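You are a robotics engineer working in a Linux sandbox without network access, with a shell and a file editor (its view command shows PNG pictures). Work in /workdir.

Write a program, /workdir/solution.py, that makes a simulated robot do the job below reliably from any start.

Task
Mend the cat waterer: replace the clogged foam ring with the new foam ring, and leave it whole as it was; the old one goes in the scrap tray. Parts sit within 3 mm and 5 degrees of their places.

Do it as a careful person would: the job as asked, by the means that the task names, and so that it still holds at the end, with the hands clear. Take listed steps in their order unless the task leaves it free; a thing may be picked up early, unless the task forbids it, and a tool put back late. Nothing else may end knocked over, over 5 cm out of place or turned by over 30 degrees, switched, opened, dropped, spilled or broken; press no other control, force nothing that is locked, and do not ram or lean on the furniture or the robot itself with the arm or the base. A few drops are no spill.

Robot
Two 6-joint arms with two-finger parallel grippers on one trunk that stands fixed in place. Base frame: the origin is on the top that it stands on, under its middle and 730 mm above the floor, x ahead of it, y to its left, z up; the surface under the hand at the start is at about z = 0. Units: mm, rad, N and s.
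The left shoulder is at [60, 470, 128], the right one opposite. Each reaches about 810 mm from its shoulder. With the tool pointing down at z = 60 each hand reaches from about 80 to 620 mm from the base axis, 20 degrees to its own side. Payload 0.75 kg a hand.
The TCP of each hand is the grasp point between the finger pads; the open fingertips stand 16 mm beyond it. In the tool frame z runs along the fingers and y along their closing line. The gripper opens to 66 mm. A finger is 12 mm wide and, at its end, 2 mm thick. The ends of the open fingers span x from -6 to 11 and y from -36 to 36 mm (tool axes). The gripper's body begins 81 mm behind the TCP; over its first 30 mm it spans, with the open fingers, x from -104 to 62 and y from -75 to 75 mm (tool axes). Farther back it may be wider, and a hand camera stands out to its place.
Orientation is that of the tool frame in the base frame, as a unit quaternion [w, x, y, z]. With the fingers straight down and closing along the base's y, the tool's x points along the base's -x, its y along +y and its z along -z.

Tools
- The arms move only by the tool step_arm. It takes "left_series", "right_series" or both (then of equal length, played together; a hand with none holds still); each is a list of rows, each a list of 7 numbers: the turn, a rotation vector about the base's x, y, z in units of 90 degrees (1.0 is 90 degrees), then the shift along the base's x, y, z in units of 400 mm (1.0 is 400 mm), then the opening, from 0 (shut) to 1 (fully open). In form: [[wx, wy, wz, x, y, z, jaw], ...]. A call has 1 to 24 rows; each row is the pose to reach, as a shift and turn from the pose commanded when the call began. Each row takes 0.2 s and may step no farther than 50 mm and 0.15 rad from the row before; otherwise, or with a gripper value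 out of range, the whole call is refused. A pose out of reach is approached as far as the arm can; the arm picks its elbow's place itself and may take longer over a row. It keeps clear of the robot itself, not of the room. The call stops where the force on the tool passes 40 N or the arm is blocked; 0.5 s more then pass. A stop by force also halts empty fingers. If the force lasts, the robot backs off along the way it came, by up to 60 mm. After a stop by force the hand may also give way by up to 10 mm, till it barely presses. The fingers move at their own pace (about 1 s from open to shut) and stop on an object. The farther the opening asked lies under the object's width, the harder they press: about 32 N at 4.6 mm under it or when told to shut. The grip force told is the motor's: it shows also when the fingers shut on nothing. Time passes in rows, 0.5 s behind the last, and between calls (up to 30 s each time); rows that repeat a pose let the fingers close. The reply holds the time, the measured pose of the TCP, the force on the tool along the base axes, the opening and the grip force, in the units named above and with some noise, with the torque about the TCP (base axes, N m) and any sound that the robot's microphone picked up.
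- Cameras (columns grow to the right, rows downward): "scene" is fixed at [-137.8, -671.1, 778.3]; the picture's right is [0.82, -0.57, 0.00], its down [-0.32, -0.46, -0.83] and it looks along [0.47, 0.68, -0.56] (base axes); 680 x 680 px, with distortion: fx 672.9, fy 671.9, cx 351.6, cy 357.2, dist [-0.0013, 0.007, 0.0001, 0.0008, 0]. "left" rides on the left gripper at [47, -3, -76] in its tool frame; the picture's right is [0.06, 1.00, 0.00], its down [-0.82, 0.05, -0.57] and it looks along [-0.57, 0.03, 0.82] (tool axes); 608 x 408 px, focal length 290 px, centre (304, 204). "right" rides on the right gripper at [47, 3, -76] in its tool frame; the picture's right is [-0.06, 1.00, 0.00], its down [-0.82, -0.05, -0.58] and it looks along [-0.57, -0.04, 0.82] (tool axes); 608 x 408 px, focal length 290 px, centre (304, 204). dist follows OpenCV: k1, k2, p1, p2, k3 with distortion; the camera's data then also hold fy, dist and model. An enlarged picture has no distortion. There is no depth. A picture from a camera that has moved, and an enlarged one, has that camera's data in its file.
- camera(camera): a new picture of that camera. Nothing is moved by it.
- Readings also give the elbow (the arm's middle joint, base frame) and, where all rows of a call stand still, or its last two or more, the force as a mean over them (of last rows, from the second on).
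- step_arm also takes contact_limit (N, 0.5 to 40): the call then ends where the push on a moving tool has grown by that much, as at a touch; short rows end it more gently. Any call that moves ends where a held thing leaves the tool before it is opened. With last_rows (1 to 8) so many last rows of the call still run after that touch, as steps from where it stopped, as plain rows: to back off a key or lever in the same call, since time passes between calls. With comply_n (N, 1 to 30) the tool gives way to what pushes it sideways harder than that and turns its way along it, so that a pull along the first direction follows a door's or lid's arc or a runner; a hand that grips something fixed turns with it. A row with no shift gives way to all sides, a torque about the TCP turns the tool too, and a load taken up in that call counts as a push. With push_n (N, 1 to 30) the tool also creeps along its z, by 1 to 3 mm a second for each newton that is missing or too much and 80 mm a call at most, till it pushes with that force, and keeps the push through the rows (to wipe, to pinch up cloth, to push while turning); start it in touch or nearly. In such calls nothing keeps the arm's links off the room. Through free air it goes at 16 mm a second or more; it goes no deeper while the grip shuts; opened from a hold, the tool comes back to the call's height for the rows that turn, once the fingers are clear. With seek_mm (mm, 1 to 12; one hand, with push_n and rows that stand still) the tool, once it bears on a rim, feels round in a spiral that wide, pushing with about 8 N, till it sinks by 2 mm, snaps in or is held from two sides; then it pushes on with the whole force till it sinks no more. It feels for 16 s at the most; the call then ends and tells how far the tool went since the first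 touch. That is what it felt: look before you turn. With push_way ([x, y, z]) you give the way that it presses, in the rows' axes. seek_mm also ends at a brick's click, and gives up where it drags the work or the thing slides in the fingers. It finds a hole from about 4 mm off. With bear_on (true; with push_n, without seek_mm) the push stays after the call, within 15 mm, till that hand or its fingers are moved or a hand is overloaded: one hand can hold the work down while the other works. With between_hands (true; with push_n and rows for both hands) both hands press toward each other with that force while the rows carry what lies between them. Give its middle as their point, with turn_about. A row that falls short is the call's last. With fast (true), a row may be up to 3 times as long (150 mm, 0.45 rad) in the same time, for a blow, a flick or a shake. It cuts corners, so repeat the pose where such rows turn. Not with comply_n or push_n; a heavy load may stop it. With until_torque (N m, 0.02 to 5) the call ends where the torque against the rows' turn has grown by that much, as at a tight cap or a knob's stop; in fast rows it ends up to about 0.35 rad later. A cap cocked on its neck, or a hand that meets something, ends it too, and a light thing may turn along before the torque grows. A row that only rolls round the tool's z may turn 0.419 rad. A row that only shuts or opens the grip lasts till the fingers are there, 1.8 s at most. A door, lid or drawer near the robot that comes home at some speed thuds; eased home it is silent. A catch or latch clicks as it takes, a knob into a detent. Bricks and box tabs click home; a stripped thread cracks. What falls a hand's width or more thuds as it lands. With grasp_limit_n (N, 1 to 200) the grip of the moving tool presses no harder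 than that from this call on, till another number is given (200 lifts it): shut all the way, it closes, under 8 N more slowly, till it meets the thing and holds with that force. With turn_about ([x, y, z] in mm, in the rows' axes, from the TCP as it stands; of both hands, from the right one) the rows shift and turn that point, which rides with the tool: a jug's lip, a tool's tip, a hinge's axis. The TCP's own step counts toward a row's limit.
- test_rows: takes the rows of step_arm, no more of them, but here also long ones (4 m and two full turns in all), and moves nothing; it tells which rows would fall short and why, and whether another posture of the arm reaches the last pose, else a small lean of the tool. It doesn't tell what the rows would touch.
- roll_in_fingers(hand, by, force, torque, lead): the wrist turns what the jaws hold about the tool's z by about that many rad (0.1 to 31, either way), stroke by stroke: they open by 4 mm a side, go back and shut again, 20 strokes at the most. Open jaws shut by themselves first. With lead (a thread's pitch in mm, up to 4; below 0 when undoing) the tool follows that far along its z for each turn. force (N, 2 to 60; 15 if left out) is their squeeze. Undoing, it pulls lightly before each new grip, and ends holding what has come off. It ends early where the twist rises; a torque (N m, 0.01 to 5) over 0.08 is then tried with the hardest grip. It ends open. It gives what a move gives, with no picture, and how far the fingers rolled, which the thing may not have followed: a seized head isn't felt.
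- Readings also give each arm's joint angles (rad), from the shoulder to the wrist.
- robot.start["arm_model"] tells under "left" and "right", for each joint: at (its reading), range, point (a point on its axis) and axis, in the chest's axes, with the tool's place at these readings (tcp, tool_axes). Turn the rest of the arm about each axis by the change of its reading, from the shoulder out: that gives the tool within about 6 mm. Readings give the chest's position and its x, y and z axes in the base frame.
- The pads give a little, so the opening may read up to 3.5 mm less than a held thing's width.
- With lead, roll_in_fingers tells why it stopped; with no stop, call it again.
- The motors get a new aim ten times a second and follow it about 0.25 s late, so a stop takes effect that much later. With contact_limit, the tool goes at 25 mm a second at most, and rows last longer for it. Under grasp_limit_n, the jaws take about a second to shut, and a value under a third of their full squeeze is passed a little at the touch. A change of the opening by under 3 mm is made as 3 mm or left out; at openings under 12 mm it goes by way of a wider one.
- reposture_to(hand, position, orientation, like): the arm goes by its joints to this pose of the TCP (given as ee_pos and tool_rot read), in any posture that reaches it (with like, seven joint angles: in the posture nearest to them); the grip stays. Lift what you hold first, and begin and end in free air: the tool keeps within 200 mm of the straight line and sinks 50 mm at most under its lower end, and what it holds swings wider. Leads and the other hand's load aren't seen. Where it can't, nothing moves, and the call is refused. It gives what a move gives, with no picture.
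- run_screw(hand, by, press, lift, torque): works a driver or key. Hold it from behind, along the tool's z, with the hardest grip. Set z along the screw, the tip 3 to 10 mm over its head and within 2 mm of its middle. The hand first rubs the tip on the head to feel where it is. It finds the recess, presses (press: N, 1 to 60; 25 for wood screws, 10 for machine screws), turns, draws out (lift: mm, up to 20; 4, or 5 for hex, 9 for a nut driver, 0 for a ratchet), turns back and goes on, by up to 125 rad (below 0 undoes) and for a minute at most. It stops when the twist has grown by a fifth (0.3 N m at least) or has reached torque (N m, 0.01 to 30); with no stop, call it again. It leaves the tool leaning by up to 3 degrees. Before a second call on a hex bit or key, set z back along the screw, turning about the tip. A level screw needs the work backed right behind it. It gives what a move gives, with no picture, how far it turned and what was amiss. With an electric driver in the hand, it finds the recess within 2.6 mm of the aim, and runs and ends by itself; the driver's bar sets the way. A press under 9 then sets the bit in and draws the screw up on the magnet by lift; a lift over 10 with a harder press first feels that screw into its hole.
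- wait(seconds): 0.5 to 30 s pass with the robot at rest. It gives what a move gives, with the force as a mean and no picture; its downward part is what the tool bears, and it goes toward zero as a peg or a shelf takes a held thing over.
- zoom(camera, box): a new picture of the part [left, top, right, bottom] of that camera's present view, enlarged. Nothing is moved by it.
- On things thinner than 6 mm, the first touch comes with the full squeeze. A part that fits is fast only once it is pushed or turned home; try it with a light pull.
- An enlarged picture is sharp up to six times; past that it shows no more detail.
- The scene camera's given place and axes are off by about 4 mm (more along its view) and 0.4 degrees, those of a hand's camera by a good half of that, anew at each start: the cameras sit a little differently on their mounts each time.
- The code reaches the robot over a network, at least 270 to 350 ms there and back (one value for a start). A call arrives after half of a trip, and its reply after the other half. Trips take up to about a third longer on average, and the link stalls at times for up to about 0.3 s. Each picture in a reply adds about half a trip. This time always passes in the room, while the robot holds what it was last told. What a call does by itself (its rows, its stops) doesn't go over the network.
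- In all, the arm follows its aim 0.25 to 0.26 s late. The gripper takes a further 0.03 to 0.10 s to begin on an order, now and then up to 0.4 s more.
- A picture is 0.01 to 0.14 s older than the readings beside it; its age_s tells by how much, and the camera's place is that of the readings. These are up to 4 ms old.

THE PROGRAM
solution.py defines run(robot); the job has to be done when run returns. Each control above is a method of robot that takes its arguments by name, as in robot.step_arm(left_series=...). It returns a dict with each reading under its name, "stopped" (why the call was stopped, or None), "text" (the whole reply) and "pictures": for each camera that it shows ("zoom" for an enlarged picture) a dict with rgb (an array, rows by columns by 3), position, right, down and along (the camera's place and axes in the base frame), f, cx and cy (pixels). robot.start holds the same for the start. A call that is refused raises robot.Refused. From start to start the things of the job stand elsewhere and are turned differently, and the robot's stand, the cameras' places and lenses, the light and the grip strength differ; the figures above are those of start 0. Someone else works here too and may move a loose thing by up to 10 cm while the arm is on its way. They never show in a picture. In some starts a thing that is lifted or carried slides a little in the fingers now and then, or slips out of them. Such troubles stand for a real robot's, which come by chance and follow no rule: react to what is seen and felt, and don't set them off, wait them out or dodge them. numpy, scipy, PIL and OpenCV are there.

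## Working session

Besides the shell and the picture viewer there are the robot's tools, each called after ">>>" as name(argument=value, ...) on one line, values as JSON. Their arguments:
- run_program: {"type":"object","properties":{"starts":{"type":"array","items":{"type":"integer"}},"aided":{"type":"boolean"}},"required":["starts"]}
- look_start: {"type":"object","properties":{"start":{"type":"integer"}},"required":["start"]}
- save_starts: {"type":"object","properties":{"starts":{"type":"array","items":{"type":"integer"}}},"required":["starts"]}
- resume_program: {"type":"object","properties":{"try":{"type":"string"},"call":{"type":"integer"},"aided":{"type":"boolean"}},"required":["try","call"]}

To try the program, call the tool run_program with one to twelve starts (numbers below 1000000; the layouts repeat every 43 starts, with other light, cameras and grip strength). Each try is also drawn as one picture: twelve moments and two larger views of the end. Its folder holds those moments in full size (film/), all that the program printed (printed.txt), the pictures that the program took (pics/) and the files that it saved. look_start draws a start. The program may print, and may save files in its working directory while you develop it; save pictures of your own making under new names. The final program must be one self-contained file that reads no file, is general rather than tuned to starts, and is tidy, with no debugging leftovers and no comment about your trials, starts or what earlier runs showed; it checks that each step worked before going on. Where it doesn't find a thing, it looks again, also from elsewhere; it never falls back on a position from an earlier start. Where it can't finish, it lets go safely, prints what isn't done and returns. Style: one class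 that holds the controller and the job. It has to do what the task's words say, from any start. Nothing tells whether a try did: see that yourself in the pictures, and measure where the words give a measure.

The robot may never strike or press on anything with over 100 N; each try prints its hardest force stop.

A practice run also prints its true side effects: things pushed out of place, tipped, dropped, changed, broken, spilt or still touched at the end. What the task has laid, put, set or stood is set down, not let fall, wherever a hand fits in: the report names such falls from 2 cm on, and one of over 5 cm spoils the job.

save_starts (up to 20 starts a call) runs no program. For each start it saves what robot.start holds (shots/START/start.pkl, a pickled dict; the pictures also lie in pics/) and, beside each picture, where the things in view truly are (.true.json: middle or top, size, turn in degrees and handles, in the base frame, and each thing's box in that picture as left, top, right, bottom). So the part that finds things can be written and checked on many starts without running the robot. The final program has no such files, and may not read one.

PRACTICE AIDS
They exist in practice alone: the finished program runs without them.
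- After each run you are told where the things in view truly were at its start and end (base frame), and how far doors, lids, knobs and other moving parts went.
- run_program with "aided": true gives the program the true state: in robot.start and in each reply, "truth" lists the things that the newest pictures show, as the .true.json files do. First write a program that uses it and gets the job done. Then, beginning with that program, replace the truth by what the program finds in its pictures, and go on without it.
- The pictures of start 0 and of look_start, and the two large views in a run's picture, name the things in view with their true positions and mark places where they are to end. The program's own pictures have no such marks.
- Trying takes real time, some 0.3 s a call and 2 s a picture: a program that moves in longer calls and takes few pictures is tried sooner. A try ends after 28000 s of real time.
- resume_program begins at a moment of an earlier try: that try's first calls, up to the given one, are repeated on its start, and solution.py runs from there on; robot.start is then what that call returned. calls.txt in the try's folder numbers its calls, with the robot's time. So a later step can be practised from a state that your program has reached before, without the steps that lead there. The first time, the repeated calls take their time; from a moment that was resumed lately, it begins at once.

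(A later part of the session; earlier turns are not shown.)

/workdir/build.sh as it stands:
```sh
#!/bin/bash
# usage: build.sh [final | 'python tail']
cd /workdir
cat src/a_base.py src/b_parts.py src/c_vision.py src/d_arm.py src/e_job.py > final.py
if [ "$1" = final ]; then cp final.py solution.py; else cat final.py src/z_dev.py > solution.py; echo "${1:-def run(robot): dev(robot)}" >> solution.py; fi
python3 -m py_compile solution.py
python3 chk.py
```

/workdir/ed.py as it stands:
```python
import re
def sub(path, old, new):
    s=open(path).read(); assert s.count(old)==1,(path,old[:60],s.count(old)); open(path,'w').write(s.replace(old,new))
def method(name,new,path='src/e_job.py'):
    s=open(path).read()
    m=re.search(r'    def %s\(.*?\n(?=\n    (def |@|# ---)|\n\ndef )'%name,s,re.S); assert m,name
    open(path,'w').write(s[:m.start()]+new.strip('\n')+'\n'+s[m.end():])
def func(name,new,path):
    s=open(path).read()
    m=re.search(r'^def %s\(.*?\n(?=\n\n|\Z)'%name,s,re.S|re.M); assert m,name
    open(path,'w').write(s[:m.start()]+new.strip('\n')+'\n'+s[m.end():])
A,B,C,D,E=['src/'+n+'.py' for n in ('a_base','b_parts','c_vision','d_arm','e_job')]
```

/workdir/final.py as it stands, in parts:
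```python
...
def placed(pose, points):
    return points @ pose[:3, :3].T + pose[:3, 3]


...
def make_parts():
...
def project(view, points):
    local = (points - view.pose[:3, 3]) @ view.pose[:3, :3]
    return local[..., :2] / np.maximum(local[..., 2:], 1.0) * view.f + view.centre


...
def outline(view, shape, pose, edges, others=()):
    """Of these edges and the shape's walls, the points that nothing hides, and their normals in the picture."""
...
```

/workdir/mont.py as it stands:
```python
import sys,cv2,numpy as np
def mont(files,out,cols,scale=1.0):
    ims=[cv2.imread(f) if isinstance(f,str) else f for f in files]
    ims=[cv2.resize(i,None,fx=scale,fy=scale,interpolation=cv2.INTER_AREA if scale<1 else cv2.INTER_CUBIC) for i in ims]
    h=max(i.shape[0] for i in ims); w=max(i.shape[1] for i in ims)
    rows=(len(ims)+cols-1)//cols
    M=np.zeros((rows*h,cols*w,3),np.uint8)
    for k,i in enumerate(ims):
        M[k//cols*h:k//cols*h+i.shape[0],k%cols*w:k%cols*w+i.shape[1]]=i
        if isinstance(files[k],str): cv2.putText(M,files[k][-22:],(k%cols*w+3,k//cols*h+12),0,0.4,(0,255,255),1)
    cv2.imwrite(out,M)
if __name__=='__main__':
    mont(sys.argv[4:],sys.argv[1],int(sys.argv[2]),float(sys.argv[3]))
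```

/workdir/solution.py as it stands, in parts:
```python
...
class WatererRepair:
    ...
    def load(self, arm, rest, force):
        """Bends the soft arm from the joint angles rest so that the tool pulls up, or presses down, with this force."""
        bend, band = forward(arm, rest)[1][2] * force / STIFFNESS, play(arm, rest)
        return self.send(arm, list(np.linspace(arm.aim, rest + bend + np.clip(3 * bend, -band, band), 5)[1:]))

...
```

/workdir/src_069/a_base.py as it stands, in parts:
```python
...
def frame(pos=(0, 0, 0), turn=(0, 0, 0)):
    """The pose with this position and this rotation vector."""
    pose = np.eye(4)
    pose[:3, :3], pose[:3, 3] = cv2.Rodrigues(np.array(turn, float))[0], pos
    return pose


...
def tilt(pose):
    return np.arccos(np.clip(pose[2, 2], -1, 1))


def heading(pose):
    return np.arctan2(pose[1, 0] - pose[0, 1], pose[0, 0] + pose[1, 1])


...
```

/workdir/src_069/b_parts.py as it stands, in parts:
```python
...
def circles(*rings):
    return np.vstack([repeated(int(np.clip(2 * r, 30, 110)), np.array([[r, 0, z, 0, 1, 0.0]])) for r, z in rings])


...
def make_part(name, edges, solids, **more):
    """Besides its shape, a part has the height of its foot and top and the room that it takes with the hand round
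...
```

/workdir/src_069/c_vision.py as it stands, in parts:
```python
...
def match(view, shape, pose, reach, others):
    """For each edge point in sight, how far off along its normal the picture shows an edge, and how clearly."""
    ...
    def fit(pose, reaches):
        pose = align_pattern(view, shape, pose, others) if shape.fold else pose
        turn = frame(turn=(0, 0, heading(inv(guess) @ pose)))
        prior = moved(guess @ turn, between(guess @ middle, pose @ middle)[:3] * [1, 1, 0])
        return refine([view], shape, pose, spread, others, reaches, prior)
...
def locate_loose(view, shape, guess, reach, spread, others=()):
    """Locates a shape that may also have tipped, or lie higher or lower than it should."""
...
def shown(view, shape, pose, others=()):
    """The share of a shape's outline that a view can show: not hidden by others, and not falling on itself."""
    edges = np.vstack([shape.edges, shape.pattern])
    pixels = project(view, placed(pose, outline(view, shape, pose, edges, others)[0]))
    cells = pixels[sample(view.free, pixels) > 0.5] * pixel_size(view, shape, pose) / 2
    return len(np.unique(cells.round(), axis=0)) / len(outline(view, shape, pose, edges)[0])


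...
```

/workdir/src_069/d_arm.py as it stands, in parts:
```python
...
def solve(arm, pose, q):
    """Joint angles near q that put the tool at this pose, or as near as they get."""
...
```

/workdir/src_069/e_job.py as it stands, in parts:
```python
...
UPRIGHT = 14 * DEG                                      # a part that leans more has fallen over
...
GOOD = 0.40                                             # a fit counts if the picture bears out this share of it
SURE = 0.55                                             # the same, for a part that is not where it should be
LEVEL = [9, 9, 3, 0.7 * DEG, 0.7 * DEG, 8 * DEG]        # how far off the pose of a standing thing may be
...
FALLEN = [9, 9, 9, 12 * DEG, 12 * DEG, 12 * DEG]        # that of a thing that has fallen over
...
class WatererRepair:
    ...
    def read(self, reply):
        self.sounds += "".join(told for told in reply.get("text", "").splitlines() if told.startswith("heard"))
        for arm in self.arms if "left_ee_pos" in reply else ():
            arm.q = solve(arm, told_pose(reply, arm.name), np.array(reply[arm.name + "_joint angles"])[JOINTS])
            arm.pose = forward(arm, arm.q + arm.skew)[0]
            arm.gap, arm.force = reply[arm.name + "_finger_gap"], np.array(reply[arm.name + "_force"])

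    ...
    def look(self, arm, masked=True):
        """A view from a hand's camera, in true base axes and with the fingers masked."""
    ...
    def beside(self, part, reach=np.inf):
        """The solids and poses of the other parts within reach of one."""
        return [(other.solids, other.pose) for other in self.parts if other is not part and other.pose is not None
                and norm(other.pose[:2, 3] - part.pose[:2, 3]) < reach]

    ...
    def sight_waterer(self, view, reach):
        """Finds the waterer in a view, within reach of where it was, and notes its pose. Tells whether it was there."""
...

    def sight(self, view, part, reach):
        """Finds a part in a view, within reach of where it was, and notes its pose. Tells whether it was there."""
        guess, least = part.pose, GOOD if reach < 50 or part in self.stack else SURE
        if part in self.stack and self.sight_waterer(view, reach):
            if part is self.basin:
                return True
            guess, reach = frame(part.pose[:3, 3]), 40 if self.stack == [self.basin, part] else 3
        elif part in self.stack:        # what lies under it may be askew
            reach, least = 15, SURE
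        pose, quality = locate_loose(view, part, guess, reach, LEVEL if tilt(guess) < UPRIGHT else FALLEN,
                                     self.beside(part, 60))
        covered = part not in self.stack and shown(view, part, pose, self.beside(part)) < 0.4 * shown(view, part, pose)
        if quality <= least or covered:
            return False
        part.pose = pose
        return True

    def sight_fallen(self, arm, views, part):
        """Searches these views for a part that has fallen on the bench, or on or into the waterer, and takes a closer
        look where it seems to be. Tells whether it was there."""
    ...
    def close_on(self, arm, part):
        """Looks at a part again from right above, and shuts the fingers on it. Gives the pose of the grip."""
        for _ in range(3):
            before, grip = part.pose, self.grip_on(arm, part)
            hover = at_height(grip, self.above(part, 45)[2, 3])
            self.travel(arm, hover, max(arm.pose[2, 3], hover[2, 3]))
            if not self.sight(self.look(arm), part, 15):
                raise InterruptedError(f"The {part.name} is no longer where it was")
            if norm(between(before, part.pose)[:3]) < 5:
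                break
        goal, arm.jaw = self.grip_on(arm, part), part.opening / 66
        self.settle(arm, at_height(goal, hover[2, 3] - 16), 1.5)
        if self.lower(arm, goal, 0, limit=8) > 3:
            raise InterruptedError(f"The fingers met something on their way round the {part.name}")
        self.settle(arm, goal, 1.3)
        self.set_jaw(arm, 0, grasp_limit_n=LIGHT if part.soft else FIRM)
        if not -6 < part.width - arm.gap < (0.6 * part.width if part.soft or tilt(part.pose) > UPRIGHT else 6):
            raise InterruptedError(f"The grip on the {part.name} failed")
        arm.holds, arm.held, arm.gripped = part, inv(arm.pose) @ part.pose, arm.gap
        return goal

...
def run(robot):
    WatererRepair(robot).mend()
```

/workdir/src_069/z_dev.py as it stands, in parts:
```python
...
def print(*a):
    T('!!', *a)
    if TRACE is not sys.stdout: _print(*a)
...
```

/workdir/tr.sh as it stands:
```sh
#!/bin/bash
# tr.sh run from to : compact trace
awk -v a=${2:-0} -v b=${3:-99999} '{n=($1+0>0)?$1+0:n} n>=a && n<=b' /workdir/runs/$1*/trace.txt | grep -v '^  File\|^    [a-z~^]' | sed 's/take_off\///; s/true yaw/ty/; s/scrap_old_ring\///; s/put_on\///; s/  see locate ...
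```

View /workdir/o.png

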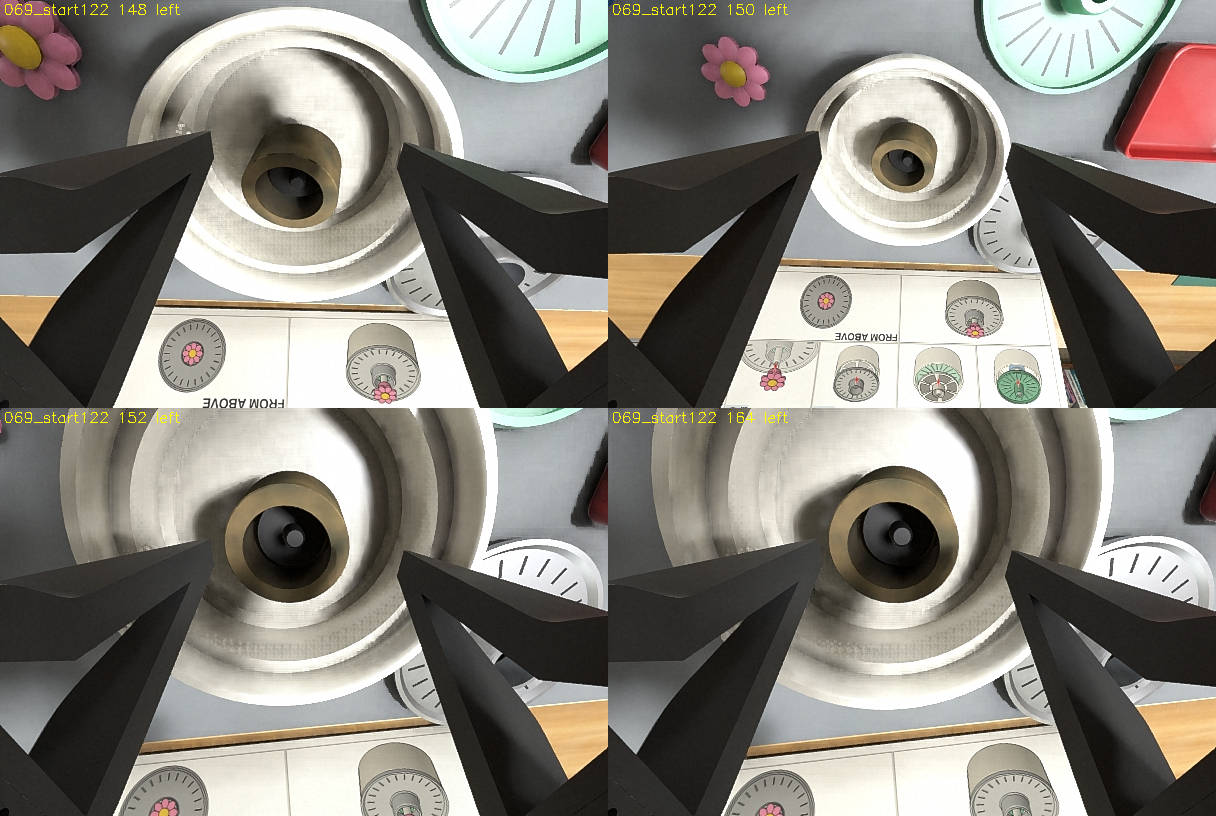

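```bash
cd /workdir && cat > e10.py <<'EOF'
from ed import *
method('sight','''    def sight(self, view, part, reach):
        """Finds a part in a view, within reach of where it was, and notes its pose. Tells whether it was there."""
        guesses, least = [part.pose], GOOD if reach < 50 or part in self.stack else SURE
        if part in self.stack and self.sight_waterer(view, reach):
            if part is self.basin:
                return True
            seat, reach = frame(part.pose[:3, 3]), 40 if self.stack == [self.basin, part] else 3
            guesses = [seat] + [guess for guess in guesses if guess[2, 3] > seat[2, 3] + 4]     # it may be caught above
        elif part in self.stack:        # what lies under it may be askew
            reach, least = 15, SURE
        fits = [locate_loose(view, part, guess, reach, LEVEL if tilt(guess) < UPRIGHT else FALLEN,
                             self.beside(part, 60)) for guess in guesses]
        pose, quality = max(fits, key=lambda fit: fit[1])
        covered = part not in self.stack and shown(view, part, pose, self.beside(part)) < 0.4 * shown(view, part, pose)
        if quality <= least or covered:
            return False
        part.pose = pose
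        return True
''')
sub(E,'''            if not self.sight(self.look(arm), part, 15):
                raise InterruptedError(f"The {part.name} is no longer where it was")
''','''            if not self.sight(self.look(arm), part, 15):
                part.pose = before
                if len(self.failed_grips) < 2:      # else it only shows badly from here
                    raise InterruptedError(f"The {part.name} is no longer where it was")
''')
EOF
python3 e10.py && ./build.sh 'def run(robot): resumed(robot, ["069_start122"], steps=3)'; ./tr.sh 069_start118 1 300 | grep "ref waterer\|!!\|heard" | awk 'NR%1==0' | cut -c1-110 | head -60
```

```text
20 ref waterer [351.1 146.8 9.4] [0. 0.1 -1.1] q 0.00 
27 ref waterer [351.8 146.9 9.1] [0.1 -0.1 -1.1] q 0.00 
32 L take/grasp/pull_loose/load [353.6 150.2 145.3] F [-1.62, 1.54, -5.83] gap 50.9 33.3 heard: pop
47 ref waterer [351.3 146.8 8.9] [0. 0.2 -1.1] q 0.64 
49 ref waterer [351.7 147.1 8.8] [0.1 0.2 -1.2] q 0.57 
62 ref waterer [352.5 147.1 7.8] [-0. 0.1 28.8] q 0.67 
64 ref waterer [352.2 147.6 7.9] [0. -0. 28.8] q 0.69 
77 ref waterer [352.2 147.1 7.9] [0. 0.1 8.9] q 0.58 
79 ref waterer [352.5 147.3 7.9] [0. 0. 8.9] q 0.65 
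92 ref waterer [352.2 147. 7.6] [-0. 0.2 0. ] q 0.71 
98 ref waterer [351.9 147. 7.9] [0. 0.2 0. ] q 0.71 
104 L take/grasp/pull_loose/load [357.5 144.5 136.2] F [-0.54, 0.64, -4.99] gap 14.6 33.1 heard: pop
121 ref waterer [352.1 147.2 7.7] [0. 0.1 0.1] q 0.64 
123 ref waterer [352.1 147.3 8.3] [-0.1 0.4 0.3] q 0.58 
138 ref waterer [352.2 147.6 7.8] [0. 0.1 0.2] q 0.67 
140 ref waterer [352.1 147.4 7.7] [-0. 0. 0.1] q 0.66 
176 ref waterer [352.2 147.5 7.6] [0. 0.2 0.1] q 0.64 
193 L put_in/push_home/load [353. 147.7 116. ] F [4.24, -5.19, 21.73] gap 14.6 32.8 heard: snap
199 ref waterer [351.9 147.7 7.7] [-0. 0.2 0. ] q 0.70 
223 ref waterer [351.9 147.6 8.1] [-0.1 0. 7.1] q 0.56 
243 ref waterer [352.1 147.8 7.4] [-0. 0. 28.8] q 0.66 
263 ref waterer [354. 150.8 9.2] [0.1 0. -2.1] q 0.65 
280 L put_in/push_home/load [355.8 154.3 139.4] F [2.95, -2.46, 16.75] gap 51.4 32.7 heard: snap
286 ref waterer [353.8 149. 9.3] [0. 0.1 -2.1] q 0.00 
!! The waterer is mended.
!! calls 288 time 636.1
```

>>> resume_program(try="069_start122", call=145)

```text
start 122: the program ran to its end; ended at 470 s after 64 calls; force stops 0; side effects: none; picture: runs/070_start122/film.png
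truly, at the start (base frame, mm): new foam ring middle [236.0, -106.0, 25.0], turned -122.0 degrees; filter tray middle [360.0, 150.0, 77.0], turned -90.0 degrees; carbon filter middle [360.0, 150.0, 77.0], turned -90.0 degrees; steel top middle [360.0, 150.0, 91.0], turned -90.0 degrees; riser tube middle [360.0, 150.0, 90.0], turned -90.0 degrees; flower spout middle [360.0, 150.0, 131.0], turned -90.0 degrees; scrap top [310.0, 420.0, 13.0], turned -90.0 degrees; red shorts middle [304.0, -429.0, 34.0], its own corners (two of the hem, then the upper outer ends) [[258.0, -419.0, 1.0], [267.0, -548.0, 1.0], [371.0, -547.0, 5.0], [397.0, -399.0, 2.0]], the middle of its top edge [324.0, -505.0, 1.0], 18% lying open; scrap tray middle [310.0, 420.0, 22.0], turned -90.0 degrees; waterer basin middle [360.0, 150.0, 44.0], turned -90.0 degrees; grey project board middle [360.0, 150.0, 5.0], turned -90.0 degrees; address label middle [240.0, 660.0, 77.0], turned -90.0 degrees; label feeder middle [266.0, 660.0, 40.0], turned -90.0 degrees; cat waterer leaflet middle [657.0, 150.0, 133.0], turned -90.0 degrees
truly, at the end (base frame, mm): new foam ring middle [360.0, 151.0, 31.0], turned -128.0 degrees; filter tray middle [230.0, 278.0, 27.0], turned -89.0 degrees; carbon filter middle [104.0, 172.0, 14.0], turned -91.0 degrees; steel top middle [455.0, 321.0, 27.0], turned -89.0 degrees; cordless pump middle [360.0, 150.0, 38.0], turned -90.0 degrees; riser tube middle [136.0, 42.0, 42.0], turned -88.0 degrees; flower spout middle [302.0, 3.0, 23.0], turned -90.0 degrees; clogged foam ring middle [310.0, 421.0, 29.0], turned -92.0 degrees; scrap top [310.0, 420.0, 13.0], turned -90.0 degrees; waterer basin middle [360.0, 150.0, 44.0], turned -90.0 degrees; grey project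 board middle [360.0, 150.0, 5.0], turned -90.0 degrees; scrap tray middle [310.0, 420.0, 22.0], turned -90.0 degrees; red shorts middle [304.0, -429.0, 34.0], its own corners (two of the hem, then the upper outer ends) [[258.0, -419.0, 1.0], [267.0, -548.0, 1.0], [371.0, -547.0, 5.0], [397.0, -399.0, 2.0]], the middle of its top edge [324.0, -505.0, 1.0], 18% lying open; cat waterer leaflet middle [657.0, 150.0, 133.0], turned -90.0 degrees
The waterer is mended.
calls 209 time 469.5
```

```bash
cd /workdir && ./tr.sh 069_start118 244 288 | cut -c1-150; ./tr.sh 069_start118 119 137 | cut -c1-150
```

```text
244 L take/find/travel [408.9 315.8 134.3] F [0.71, -0.53, 1.76] gap 65.9 0.1 
245 see steel top [448.6 314. -54.7] [0.1 0.2 -0.5] q 0.82 
246 L take/grasp/close_on/travel [450.1 313.1 85. ] F [0.91, -0.7, 1.13] gap 65.9 0.1 
247 see steel top [449.1 313.9 -55. ] [0.1 0.2 -0.5] q 0.81 
248 L take/grasp/close_on/settle [452. 314.7 70.3] F [1.37, -0.26, 1.57] gap 65.9 0.0 
249 L take/grasp/close_on/lower [452.6 313.4 41. ] F [0.97, -0.47, 1.53] gap 65.9 0.1 
250 L take/grasp/close_on/set_jaw [452.5 313.3 40.4] F [0.95, -0.92, 8.45] gap 53.4 32.6 
251 L take/grasp/rise [453.7 312.7 167.3] F [-0.48, 0.12, -4.01] gap 53.4 33.0 
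252 L put_in/insert/travel [353.8 148.1 174.1] F [-3.38, 3.36, -3.12] gap 53.4 32.8 
253 see steel top [351.7 149. 78.4] [0.4 -0.4 -1. ] q 0.83 
254 L put_in/insert/settle [356.6 146.1 170.7] F [0.14, -0.7, 0.09] gap 53.4 32.9 
255 L put_in/insert/settle [355. 148.1 168.7] F [3.63, -3.87, -0.77] gap 53.4 32.9 
256 L put_in/insert/lower [354.1 149.4 108.3] F [-0.86, -0.6, 5.49] gap 53.3 32.6 row 20: touch
257 L put_in/insert/lower [354.5 148.8 107.9] F [-0.9, 0.5, 1.8] gap 53.3 33.4 row 2: touch
258 L put_in/insert/settle [355.2 148.3 104.6] F [-2.2, 2.65, 2.86] gap 53.4 32.3 
259 L put_in/insert/settle [355.1 148. 104.6] F [1.54, -0.83, 0.32] gap 53.4 32.5 
260 L put_in/release/set_jaw [355.3 147.6 104.4] F [1.87, -1.75, 0.19] gap 65.9 0.0 
261 L put_in/release/rise [355.4 146.5 157.3] F [-0.68, 0.64, -2.01] gap 65.9 0.1 
262 L put_in/sits/find/travel [313.1 145.8 198. ] F [2.91, -3.5, 1.57] gap 65.9 0.1 
263 see waterer [353.9 148.9 9.2] [0.1 0. -2.1] q 0.70 
263 ref waterer [354. 150.8 9.2] [0.1 0. -2.1] q 0.65 
263 see steel top [353.9 148.9 9.2] [0.1 0. -2.1] q 0.84 
264 L take/find/travel [89.3 47.5 113. ] F [0.17, -0.84, 1.61] gap 65.9 0.0 
265 see flower spout [131.2 44.6 -107.2] [-0.1 -0.3 -0.6] q 0.68 
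266 L take/grasp/close_on/travel [130.6 47.8 69.3] F [0.03, -1.11, 1.48] gap 65.9 0.1 
267 see flower spout [131.7 44.6 -108. ] [-0. -0.3 -0.6] q 0.64 
268 L take/grasp/close_on/settle [133.6 47.5 53.6] F [0.17, -0.85, 1.34] gap 65.9 0.1 
269 L take/grasp/close_on/lower [131.7 48.6 23.9] F [0.39, -1.01, 1.12] gap 65.9 0.1 
270 L take/grasp/close_on/settle [132.2 48.6 23.2] F [-0.63, 2.78, 1.07] gap 65.9 0.1 
271 L take/grasp/close_on/set_jaw [132.6 49. 22.7] F [-0.59, 2.96, 1.17] gap 51.4 33.0 
272 L take/grasp/rise [132.8 43.2 167.4] F [-0.07, 0.38, -2.19] gap 51.4 33.2 
273 L put_in/insert/travel [355.6 155.8 167.7] F [-3.1, 3.02, -2.02] gap 51.4 32.9 
274 see flower spout [352.8 153. 36.2] [0.1 0.5 -0.6] q 0.61 
275 L put_in/insert/settle [356.6 152.9 163.2] F [0.21, 0.0, 0.51] gap 51.4 33.4 
276 L put_in/insert/settle [356.4 153.4 164. ] F [3.23, -3.7, 0.99] gap 51.4 33.4 
277 L put_in/insert/settle [355.9 154. 161.5] F [2.49, -2.64, 0.63] gap 51.4 33.6 
278 L put_in/insert/lower [355.5 154.8 140.4] F [-0.4, 0.8, 5.4] gap 51.4 32.9 row 9: touch
279 L put_in/push_home/load [355.4 154.7 140.2] F [0.97, -0.34, 10.89] gap 51.4 32.8 
280 L put_in/push_home/load [355.8 154.3 139.4] F [2.95, -2.46, 16.75] gap 51.4 32.7 heard: snap
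281 L put_in/push_home/bear [355.9 154.4 139.5] F [-0.8, 1.16, 7.3] gap 51.4 32.6 
282 L put_in/push_home/bear [356. 154.4 139.5] F [0.34, -0.64, 4.87] gap 51.4 32.7 
283 L put_in/release/set_jaw [356.7 155.3 139.4] F [-0.5, 0.22, 0.87] gap 65.9 0.1 
284 L put_in/release/rise [356.9 154.9 192.3] F [-0.26, 0.53, -2.45] gap 65.9 0.1 
285 L put_in/sits/find/travel [314.9 151.8 229.7] F [0.52, -0.6, -1.43] gap 65.9 0.0 
286 see waterer [353.8 149. 9.3] [0. 0.1 -2.1] q 0.79 
286 ref waterer [353.8 149. 9.3] [0. 0.1 -2.1] q 0.00 
286 see flower spout [353.9 150.7 9. ] [0. -0.1 -0.8] q 0.68 
287 L go_to_rest/travel [402.2 405.2 272.2] F [-4.15, 0.5, -2.95] gap 65.9 0.0 
288 R go_to_rest/travel [302.7 -465.6 323.6] F [-2.23, 0.1, -2.54] gap 65.9 0.1 
!! The waterer is mended.
left skew [15.9 -5.7 16.1 -3.3 -3.8 40.7] mount [0.1 1.4 -3.5]
right skew [8.9 -13.8 23.9 8.8 -9.9 60.9] mount [-3.5 -3.6 1.3]
!! calls 288 time 636.1
120 L take/find/travel [312.3 147.3 126.2] F [0.37, -0.34, 1.92] gap 65.9 0.1 
121 see waterer [352.1 147.2 7.7] [0. 0.1 0.1] q 0.69 
121 ref waterer [352.1 147.2 7.7] [0. 0.1 0.1] q 0.64 
121 see clogged foam ring [352.2 147. 7.4] [-0.2 0.3 0. ] q 0.83 
122 L take/grasp/close_on/travel [354.4 147.7 84.4] F [0.9, -0.95, 1.58] gap 65.9 0.1 
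123 see waterer [352.1 147.3 8.3] [-0. 0.3 0.1] q 0.63 
123 ref waterer [352.1 147.3 8.3] [-0.1 0.4 0.3] q 0.58 
123 see clogged foam ring [352.3 147.3 7.8] [0. 0.2 0. ] q 0.79 
124 L take/grasp/close_on/settle [354.6 147.4 70.9] F [0.66, -0.63, 1.27] gap 65.9 0.2 
125 L take/grasp/close_on/lower [355.2 148.1 41.6] F [1.02, -0.79, 1.52] gap 65.9 0.0 
126 L take/grasp/close_on/set_jaw [353.6 147.8 39. ] F [-0.31, -0.07, 0.77] gap 55.7 4.1 
127 L take/grasp/rise [355.5 146.6 132.6] F [-0.65, 0.36, -2.29] gap 55.7 3.1 
128 L stand_at/set_down/travel [305.2 416.1 76.3] F [0.64, 0.22, 1.4] gap 49.8 1.8 
129 see clogged foam ring [303.5 415.8 43.1] [-0.8 0.6 2.8] q 0.82 
130 L stand_at/set_down [305.2 415.2 49.3] F [0.78, 0.09, 1.94] gap 49.6 1.9 
131 L stand_at/set_down/lower [305.6 416.1 33.7] F [0.39, -0.23, 3.56] gap 49.6 1.4 
132 L stand_at/set_down/release/set_jaw [305.2 414.9 33.6] F [0.28, -0.73, 2.52] gap 65.4 0.0 
133 L stand_at/set_down/release/rise [304.3 415.2 88.3] F [-0.31, -0.1, -2.92] gap 65.6 0.0 
134 see clogged foam ring [303.7 419.4 5.9] [0.2 0.1 0.2] q 0.74 
135 L find_scrap_tray/travel [246. 413.9 281.8] F [0.31, 0.59, -2.27] gap 65.6 0.1 
137 L seat_pump/sits/find/travel [312. 148.3 125.6] F [0.72, -0.69, 1.15] gap 65.6 0.1 
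```

```bash
cd /workdir && cat > cb3.py <<'EOF'
import glob,re,sys,subprocess,numpy as np
np.set_printoptions(precision=2,suppress=True,linewidth=200)
def nums(s): return [float(x) for x in re.findall(r'-?\d+\.?\d*',s)]
def br(l): return [np.array(nums(x)) for x in re.findall(r'\[[^\]]*\]',l)]
TR={d:subprocess.run(['./tr.sh',d[5:],'0','1999'],capture_output=True,text=True).stdout.split('\n') for d in sorted(glob.glob('runs/0[2-9][0-9]_start*')) if d[5:8] in sys.argv[1:]}
for name,fold in ('filter tray',20),('carbon filter',60),('steel top',15):
  rows=[]
  for d,L in TR.items():
    for i,l in enumerate(L):
        if 'put_in/insert/travel' in l and f'see {name}' in L[i+1]:
            hand=br(l)[0]; p,a=br(L[i+1])[:2]; pm=p+np.array([np.radians(a[1]),-np.radians(a[0]),0])*65
            j=i+2
            while j<len(L) and 'release/set_jaw' not in L[j] and 'insert/travel' not in L[j]: j+=1
            if j>=len(L) or 'release' not in L[j]: continue
            h2=br(L[j-1])[0]; h3=br(L[j])[0]; k=j; m=i
            while f'see {name}' not in L[k]: k+=1
            while 'ref waterer' not in L[m]: m-=1
            p2,a2=br(L[k])[:2]; b=br(L[k-1])[0]; b0=br(L[m])[0]
            rows.append(np.r_[(pm+h2-hand-b0)[:2],(h3-h2)[:2],(p2-b0)[:2],(p2-b),(a2[2]-a[2]+fold/2)%fold-fold/2,np.hypot(*(p2-b)[:2])])
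  R=np.array(rows); print(name,len(R),'\n expect  handmove  end-b0  end-b(xyz) spin dist\n',np.median(R,0),'\n',R.std(0),'\n',np.sort(R[:,-1])[-6:],np.sort(abs(R[:,-2]))[-4:])
EOF
python3 cb3.py 069; python3 cb3.py 053 055 065
```

```text
filter tray 11 
 expect  handmove  end-b0  end-b(xyz) spin dist
 [-0.55  0.13  0.9  -0.1  -0.9  -0.3  -1.1  -0.4   1.    0.1   1.17] 
 [0.46 0.18 0.98 0.67 0.27 0.24 0.24 0.24 0.16 0.54 0.3 ] 
 [1.17 1.21 1.21 1.25 1.61 1.7 ] [0.4 0.5 0.9 1.3]
carbon filter 11 
 expect  handmove  end-b0  end-b(xyz) spin dist
 [-0.84  0.13  0.    0.   -0.8   0.   -1.   -0.2   1.1   0.    1.08] 
 [0.71 0.54 0.26 0.37 0.61 0.7  0.63 0.72 0.17 1.52 0.65] 
 [1.08 1.44 1.7  1.99 2.   2.1 ] [0.6 0.6 2.9 4.5]
steel top 11 
 expect  handmove  end-b0  end-b(xyz) spin dist
 [ 0.32  0.28  0.1  -0.2   0.1  -0.2   0.2   0.    0.    0.2   0.36] 
 [0.57 0.44 0.51 0.37 0.91 0.6  0.47 0.61 0.08 1.11 0.59] 
 [0.36 0.64 0.81 1.2  1.42 1.9 ] [0.5 0.7 1.1 3.4]
filter tray 35 
 expect  handmove  end-b0  end-b(xyz) spin dist
 [-0.47  0.19  0.8   0.   -0.7  -0.2  -1.   -0.3   1.   -0.1   1.02] 
 [0.45 0.58 1.56 1.46 0.29 0.37 0.14 0.2  0.14 0.53 0.18] 
 [1.22 1.24 1.25 1.26 1.3  1.61] [0.9 1.1 1.1 1.7]
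carbon filter 39 
 expect  handmove  end-b0  end-b(xyz) spin dist
 [-0.59 -0.12  0.    0.   -0.8  -0.5  -0.8  -0.5   2.3   0.2   1.08] 
 [0.48 0.45 0.46 0.57 0.65 0.59 0.59 0.6  0.13 5.27 0.55] 
 [1.6  1.7  1.84 1.94 2.35 2.59] [ 7.5  7.8 21.2 23.8]
steel top 35 
 expect  handmove  end-b0  end-b(xyz) spin dist
 [ 0.17  0.01  0.1  -0.1  -0.3  -0.2   0.1  -0.2   0.1   0.    0.42] 
 [0.5  0.52 0.49 0.4  0.54 0.63 0.49 0.54 0.08 0.89 0.56] 
 [1.41 1.49 1.5  1.52 1.7  1.8 ] [1.2 1.2 2.8 3.7]
```

```bash
cd /workdir && cat > cb4.py <<'EOF'
exec(open('cb3.py').read().split("for name,fold")[0])
for name in 'steel top','carbon filter','filter tray','riser tube','clogged foam ring':
  for key in 'take/find/travel','close_on/travel':
    rows=[]
    for d,L in TR.items():
        for i,l in enumerate(L[:-3]):
            if key in l and f'see {name}' in L[i+3] and 'ref waterer' in L[i+2]:
                p,a=br(L[i+3])[:2]; b,c=br(L[i+2])[:2]; w=br(L[i+1])[0]
                f=lambda p,a:p+np.array([np.radians(a[1]),-np.radians(a[0]),0])*65
                rows.append(np.r_[f(p,a)-f(b,c),a[:2],c[:2]]); break
    R=np.array(rows); print(name,key,len(R),np.median(R,0),(np.percentile(R,84,0)-np.percentile(R,16,0))[:3]/2)
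EOF
python3 cb4.py 065 069; sed -n 1,165p src/c_vision.py | sed -n '/^def outline/,/^def search/p'
```

```text
steel top take/find/travel 24 [-0.41 -0.06 -0.1   0.1   0.    0.    0.1 ] [0.45 0.06 0.05]
steel top close_on/travel 24 [-0.21 -0.01 -0.1   0.1   0.1   0.1   0.1 ] [0.36 0.09 0.05]
carbon filter take/find/travel 24 [-1.92  0.    1.65  0.    0.    0.    0.05] [0.4  0.24 0.72]
carbon filter close_on/travel 24 [-1.02  0.12  1.    0.1   0.    0.1   0.  ] [0.35 0.58 0.6 ]
filter tray take/find/travel 24 [-1.44 -0.04  0.65  0.    0.    0.    0.  ] [0.32 0.26 0.17]
filter tray close_on/travel 24 [-0.88  0.11  0.5   0.    0.    0.05  0.  ] [0.26 0.35 0.1 ]
riser tube take/find/travel 24 [-0.28  0.01  0.5  -0.1   0.2   0.    0.2 ] [0.19 0.09 0.52]
riser tube close_on/travel 24 [-0.09  0.   -0.15  0.    0.25  0.    0.2 ] [0.12 0.05 0.58]
clogged foam ring take/find/travel 24 [ 0.22  0.03 -0.35 -0.1   0.3   0.1   0.1 ] [0.12 0.06 0.25]
clogged foam ring close_on/travel 24 [-0.01  0.   -0.5  -0.1   0.1  -0.1   0.3 ] [0.1  0.06 0.17]
def outline(view, shape, pose, edges, others=()):
    """Of these edges and the shape's walls, the points that nothing hides, and their normals in the picture."""
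    eye = placed(inv(pose), view.pose[:3, 3])
    for r, z0, z1 in shape.walls if edges is not shape.pattern else ():
        side = np.arccos(min(1, r / (norm(eye[:2]) + 1e-6)))
        for a in np.arctan2(eye[1], eye[0]) + np.array([side, -side] if side > 0.5 else []):
            x, y = r * np.cos(a), r * np.sin(a)
            edges = np.vstack([edges, line((x, y, z0), (x, y, z1), int(z1 - z0) // 3)])
    edges = edges[~hidden(shape.solids, edges[:, :3], eye)]
    for solids, place in others:
        local = inv(place)
        edges = edges[~hidden(solids, placed(local @ pose, edges[:, :3]), placed(local, view.pose[:3, 3]))]
    points = edges[:, :3]
    way = project(view, placed(pose, points + 0.1 * edges[:, 3:])) - project(view, placed(pose, points))
    return points, way[:, ::-1] * [-1, 1] / (norm(way, axis=1, keepdims=True) + 1e-9)


def without(view, parts):
    """The same view, in which the edges that it shows of these parts don't count."""
    free = view.free.copy()
    for part in parts:
        others = [(other.solids, other.pose) for other in parts if other is not part]
        points, normals, off, clear = match(view, part, part.pose, 2.5, others)
        for pixel in (project(view, placed(part.pose, points)) + normals * off[:, None])[clear > 0.3]:
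            cv2.circle(free, pixel.round().astype(int).tolist(), 3, 0, -1)
    return SimpleNamespace(**{**vars(view), "free": free, "maps": {}})


def search(view, shape, pose, shifts, others, blur):
```

```bash
cd /workdir && sed -n '/^def match/,/^def refine/p' src/c_vision.py && cat > cm.py <<'EOF'
import sys,pickle,io,contextlib,numpy as np,cv2
from types import SimpleNamespace
def seen(r,upto):
    log = pickle.load(open(f"/workdir/runs/{r}/log.pkl", "rb"))
    g={'OFFLINE':True,'SEEN':[]}
    with contextlib.redirect_stdout(io.StringIO()):
        exec(compile(open(f'/workdir/runs/{r}/solution.py').read(), 's', 'exec'), g); Old=g['Tape']
        class T2(Old):
            def __init__(s, robot, replay=None, upto_=0): Old.__init__(s, None, r, upto)
            def save(s): pass
        g['Tape']=T2
        try: g['run'](SimpleNamespace(start=log[0][2]))
        except SystemExit: pass
    out=[]; S=g['SEEN']
    for a,b in zip(S,S[1:]):
        if a[0]==b[0] and a[2].name=='waterer' and b[2].name in ('carbon filter','filter tray','steel top','riser tube'):
            v=b[1]; v.maps={}; out.append((r,b[0],b[2].name,v,a[3],b[3]))
    return out
if __name__=='__main__':
    for r in sys.argv[1:]: pickle.dump(seen(r,96),open(f'cache/cm_{r}.pkl','wb'))
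EOF
export OMP_NUM_THREADS=1; (timeout 550 python3 cm.py 069_start113 069_start115 069_start116 069_start117 069_start118 & timeout 550 python3 cm.py 069_start119 069_start120 069_start121 069_start123 069_start124; wait); ls cache | grep cm_
```

```text
def match(view, shape, pose, reach, others):
    """For each edge point in sight, how far off along its normal the picture shows an edge, and how clearly."""
    points, normals = outline(view, shape, pose, np.vstack([shape.edges, shape.pattern]), others)
    pixels = project(view, placed(pose, points))
    seen = sample(view.free, pixels) > 0.99
    points, normals, pixels, steps = points[seen], normals[seen], pixels[seen], span(reach + 0.5, 0.5)
    strength = contrast(view, pixels[:, None] + normals[:, None] * steps[:, None], normals[:, None], 0.8)
    before, here, after = strength[:, :-2], strength[:, 1:-1], strength[:, 2:]
    clear = ((here >= before) & (here > after) & (here > 0.006)) * here / (here + 0.02)
    best = np.arange(len(points)), (clear * np.exp(-(steps[1:-1] / reach) ** 2)).argmax(1)
    bend = np.minimum(before[best] - 2 * here[best] + after[best], -1e-9)
    off = steps[1:-1][best[1]] + np.clip(0.25 * (before[best] - after[best]) / bend, -0.5, 0.5)
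    return points, normals, off, clear[best]


def refine(views, shape, pose, spread, others=(), reaches=(5, 3, 2, 1.5), prior=None):
cm_069_start113.pkl
cm_069_start115.pkl
cm_069_start116.pkl
cm_069_start117.pkl
cm_069_start118.pkl
cm_069_start119.pkl
cm_069_start120.pkl
cm_069_start121.pkl
cm_069_start123.pkl
cm_069_start124.pkl
```

```bash
cd /workdir && cat > cm2.py <<'EOF'
import pickle,glob
exec(open('final.py').read())
from mont import mont
np.set_printoptions(precision=2,suppress=True,linewidth=200)
DATA=[e for f in sorted(glob.glob('cache/cm_*.pkl')) for e in pickle.load(open(f,'rb'))]
P={p.name:p for p in make_parts()}
if __name__=='__main__':
  ims=[]
  for name in 'carbon filter','filter tray':
    r,n,nm,v,b,p=[e for e in DATA if e[2]==name][2]
    k=4; im=cv2.resize(v.rgb[...,::-1].astype(np.uint8),None,fx=k,fy=k,interpolation=cv2.INTER_CUBIC)
    for sh,col in (P[name],(0,0,255)),(P['basin'],(255,0,0)),(P['riser tube'],(255,0,0)):
        oth=[(o.solids,b) for o in (P[name],P['basin'],P['riser tube'],P['filter tray']) if o is not sh]
        for q in project(v,placed(b,outline(v,sh,b,sh.edges,oth)[0])): cv2.circle(im,tuple(int(x) for x in ((q+.5)*k-.5)*16),16,col,-1,cv2.LINE_AA,4)
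    ims.append(im[0:1060,660:1330]); print(r,n,b[:3,3],p[:3,3])
  mont(ims,'o.png',2)
EOF
python3 cm2.py
```

```text
069_start115 66 [365.54 156.4    8.02] [363.49 156.47   9.2 ]
069_start115 81 [365.44 156.45   7.97] [363.92 156.35   8.71]
```

View /workdir/o.png

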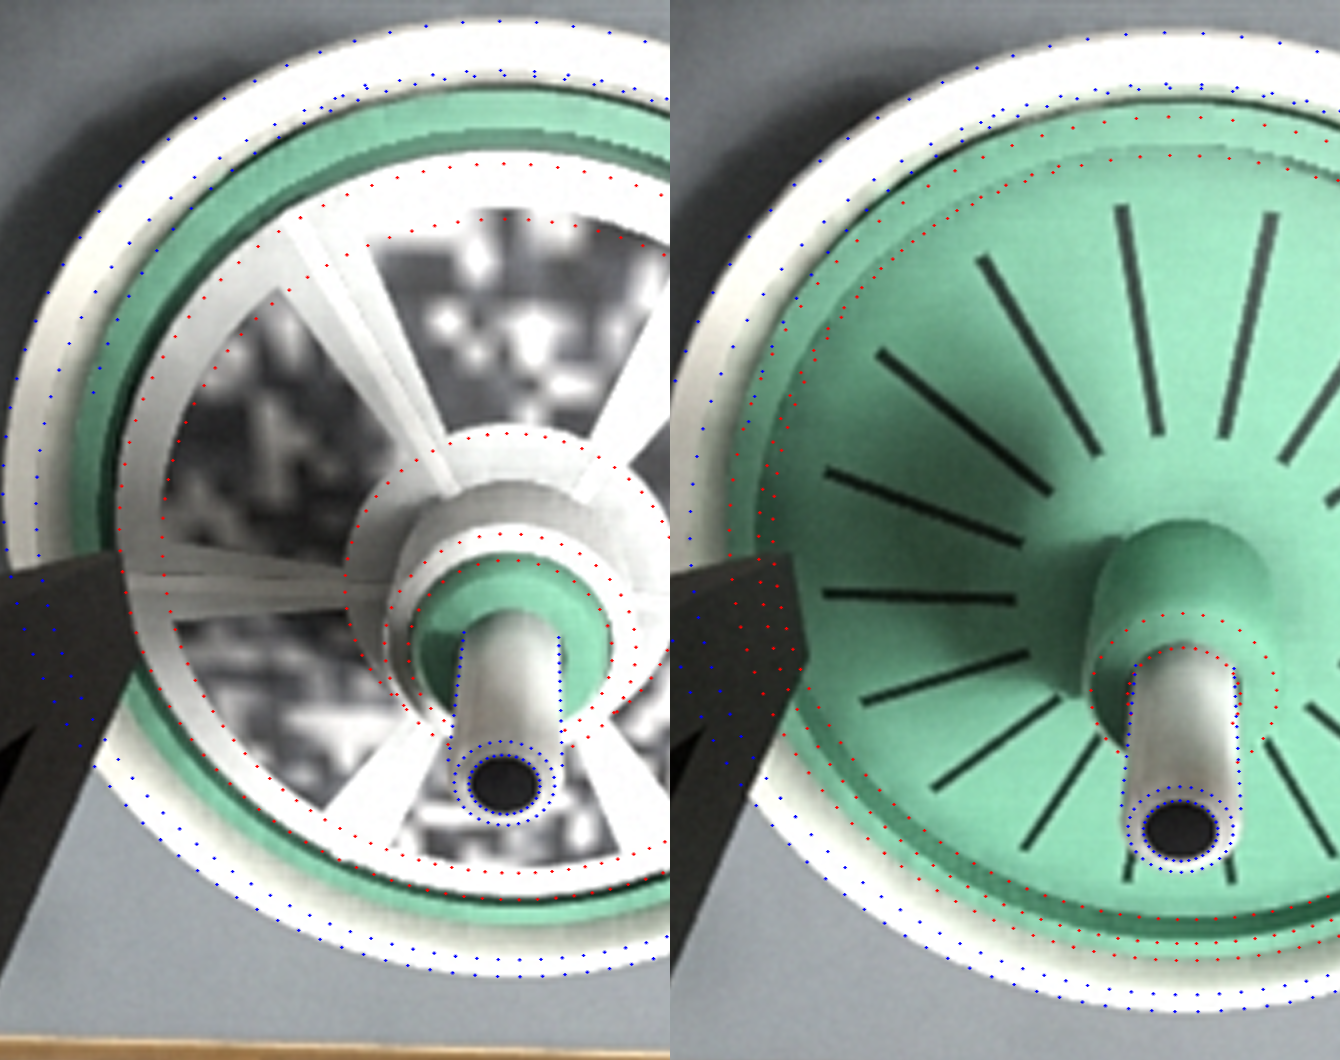

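```bash
cd /workdir && cat > cm3.py <<'EOF'
from cm2 import *
CIR={'carbon filter':[(67.8,62.3),(60.7,62.3),(29.5,62.3),(20.4,82.4),(16.5,83.3)],
'filter tray':[(75.3,62.3),(70.8,62.1),(70.8,54.5),(14.3,86),(8.7,86)],
'steel top':[(86,77.4),(85.6,71),(81.7,77.7),(78.1,72.9),(28.5,73.5),(25.2,99.2),(21.5,99.5)]}
UNDER={'carbon filter':['basin','riser tube','filter tray'],'filter tray':['basin','riser tube'],'steel top':['basin','riser tube']}
for name,cs in CIR.items():
    print(name)
    for r,z in cs:
        A,y,w=[],[],[]
        for run,n,nm,v,b,p in DATA:
            if nm!=name: continue
            if name=='steel top':
                ref=[e[4] for e in DATA if e[0]==run and e[2]!='steel top']; b=b.copy(); b[:3,3]=np.median([q[:3,3]+q[:3,2]*70 for q in ref],0)-b[:3,2]*70
            sh=make_part('c',circles((r,z)),P[name].solids)
            b=b@frame(turn=(0,0,heading(p)-heading(b)))
            pts,nor,off,cl=match(v,sh,p,2.0,[(P[o].solids,b) for o in UNDER[name]])
            f=lambda q,T:(project(v,placed(T,q))*nor).sum(1)
            obs=f(pts,p)+off; base=f(pts,b)
            A.append(np.c_[f(pts*[1+1/r,1+1/r,1],b)-base,f(pts+[0,0,1],b)-base]); y.append(obs-base); w.append(cl**2)
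        A,y,w=np.vstack(A),np.concatenate(y),np.concatenate(w); k=w.copy()
        for _ in range(10):
            x=np.linalg.solve(A.T*k@A,A.T*k@y); k=w/(1+((y-A@x)/.6)**2)
        print('  ',(r,z),'->',np.array([r,z])+x,'n',len(y),'w %.2f'%w.mean(),'inl %.2f'%(k.sum()/w.sum()))
EOF
python3 cm3.py
```

```text
carbon filter
   (67.8, 62.3) -> [69.42 59.17] n 1640 w 0.85 inl 0.66
   (60.7, 62.3) -> [62.13 58.97] n 1801 w 0.51 inl 0.59
   (29.5, 62.3) -> [30.2  59.24] n 952 w 0.54 inl 0.58
   (20.4, 82.4) -> [20.91 79.68] n 683 w 0.50 inl 0.48
   (16.5, 83.3) -> [16.91 80.31] n 535 w 0.70 inl 0.55
filter tray
   (75.3, 62.3) -> [76.53 60.27] n 1512 w 0.55 inl 0.72
   (70.8, 62.1) -> [72.05 59.83] n 1556 w 0.69 inl 0.76
   (70.8, 54.5) -> [72.15 51.97] n 1543 w 0.53 inl 0.64
   (14.3, 86) -> [14.46 84.39] n 476 w 0.46 inl 0.51
   (8.7, 86) -> [ 8.54 83.04] n 394 w 0.54 inl 0.45
steel top
   (86, 77.4) -> [87.16 76.23] n 1431 w 0.56 inl 0.75Traceback (most recent call last):
  File "/workdir/cm3.py", line 22, in <module>
    x=np.linalg.solve(A.T*k@A,A.T*k@y); k=w/(1+((y-A@x)/.6)**2)
    r = gufunc(a, b, signature=signature)
    raise LinAlgError("Singular matrix")
numpy.linalg.LinAlgError: Singular matrix
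```

```bash
cd /workdir && ls && cat build.sh && wc -l src/*.py && ./build.sh final && wc solution.py && python -c "import ast;ast.parse(open('solution.py').read())" && grep -n -i -E "open\(|pickle|truth|debug|trial|start [0-9]|np\.load|imwrite|\.save" solution.py
```

```text
__pycache__
an.py
arm.py
b1.py
b2.py
b3.py
b4.py
b5.py
ba.py
ba2.py
ba3.py
ba4.py
bm.py
bs.py
build.sh
cache
cb.py
cb2.py
cb3.py
cb4.py
chk.py
cl96.npy
cm.py
cm2.py
cm3.py
devlib.py
devlib2.py
dj.py
dr.py
dr2.py
e1.py
e10.py
e2.py
e3.py
e4.py
e5.py
e6.py
e7.py
e8.py
e9.py
ed.py
ev.py
exp.py
explib.py
f1.py
f2.py
f3.py
fa1.py
fa2.py
fa3.py
fa4.py
fa5.py
fa6.py
fa7.py
final.py
fl1.py
fl2.py
fr.py
g1.py
g2.py
geo.py
hd.py
k1.py
lib.py
m.png
mont.py
o.png
o1.py
o2.py
o3.py
pi.py
pics
pj.py
plans.txt
po.py
qs.py
rf.py
rg.py
rp.py
rt.py
runs
shots
sim0.py
sl.py
solution.py
src
src_026
src_027
src_029
src_030
src_031
src_034
src_035
src_041
src_042
src_045
src_051
src_053
src_055
src_059
src_065
src_069
st.sh
start0
summ.py
t60.py
t61.py
t67.py
t83.py
t96.py
t_anch.py
t_anch2.py
t_anch3.py
t_anch4.py
t_cam.py
t_disc.py
t_fall.py
t_mv.py
t_pump.py
t_pump2.py
t_pump3.py
t_scene.py
t_spot.py
t_tip.py
tail1.py
tail2.py
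tail3.py
tr.sh
vis.py
vw.py
x1.py
#!/bin/bash
# usage: build.sh [final | 'python tail']
cd /workdir
cat src/a_base.py src/b_parts.py src/c_vision.py src/d_arm.py src/e_job.py > final.py
if [ "$1" = final ]; then cp final.py solution.py; else cat final.py src/z_dev.py > solution.py; echo "${1:-def run(robot): dev(robot)}" >> solution.py; fi
python3 -m py_compile solution.py
python3 chk.py
   74 src/a_base.py
  141 src/b_parts.py
  277 src/c_vision.py
  126 src/d_arm.py
  764 src/e_job.py
  157 src/z_dev.py
 1539 total
 1382  9198 72079 solution.py
```

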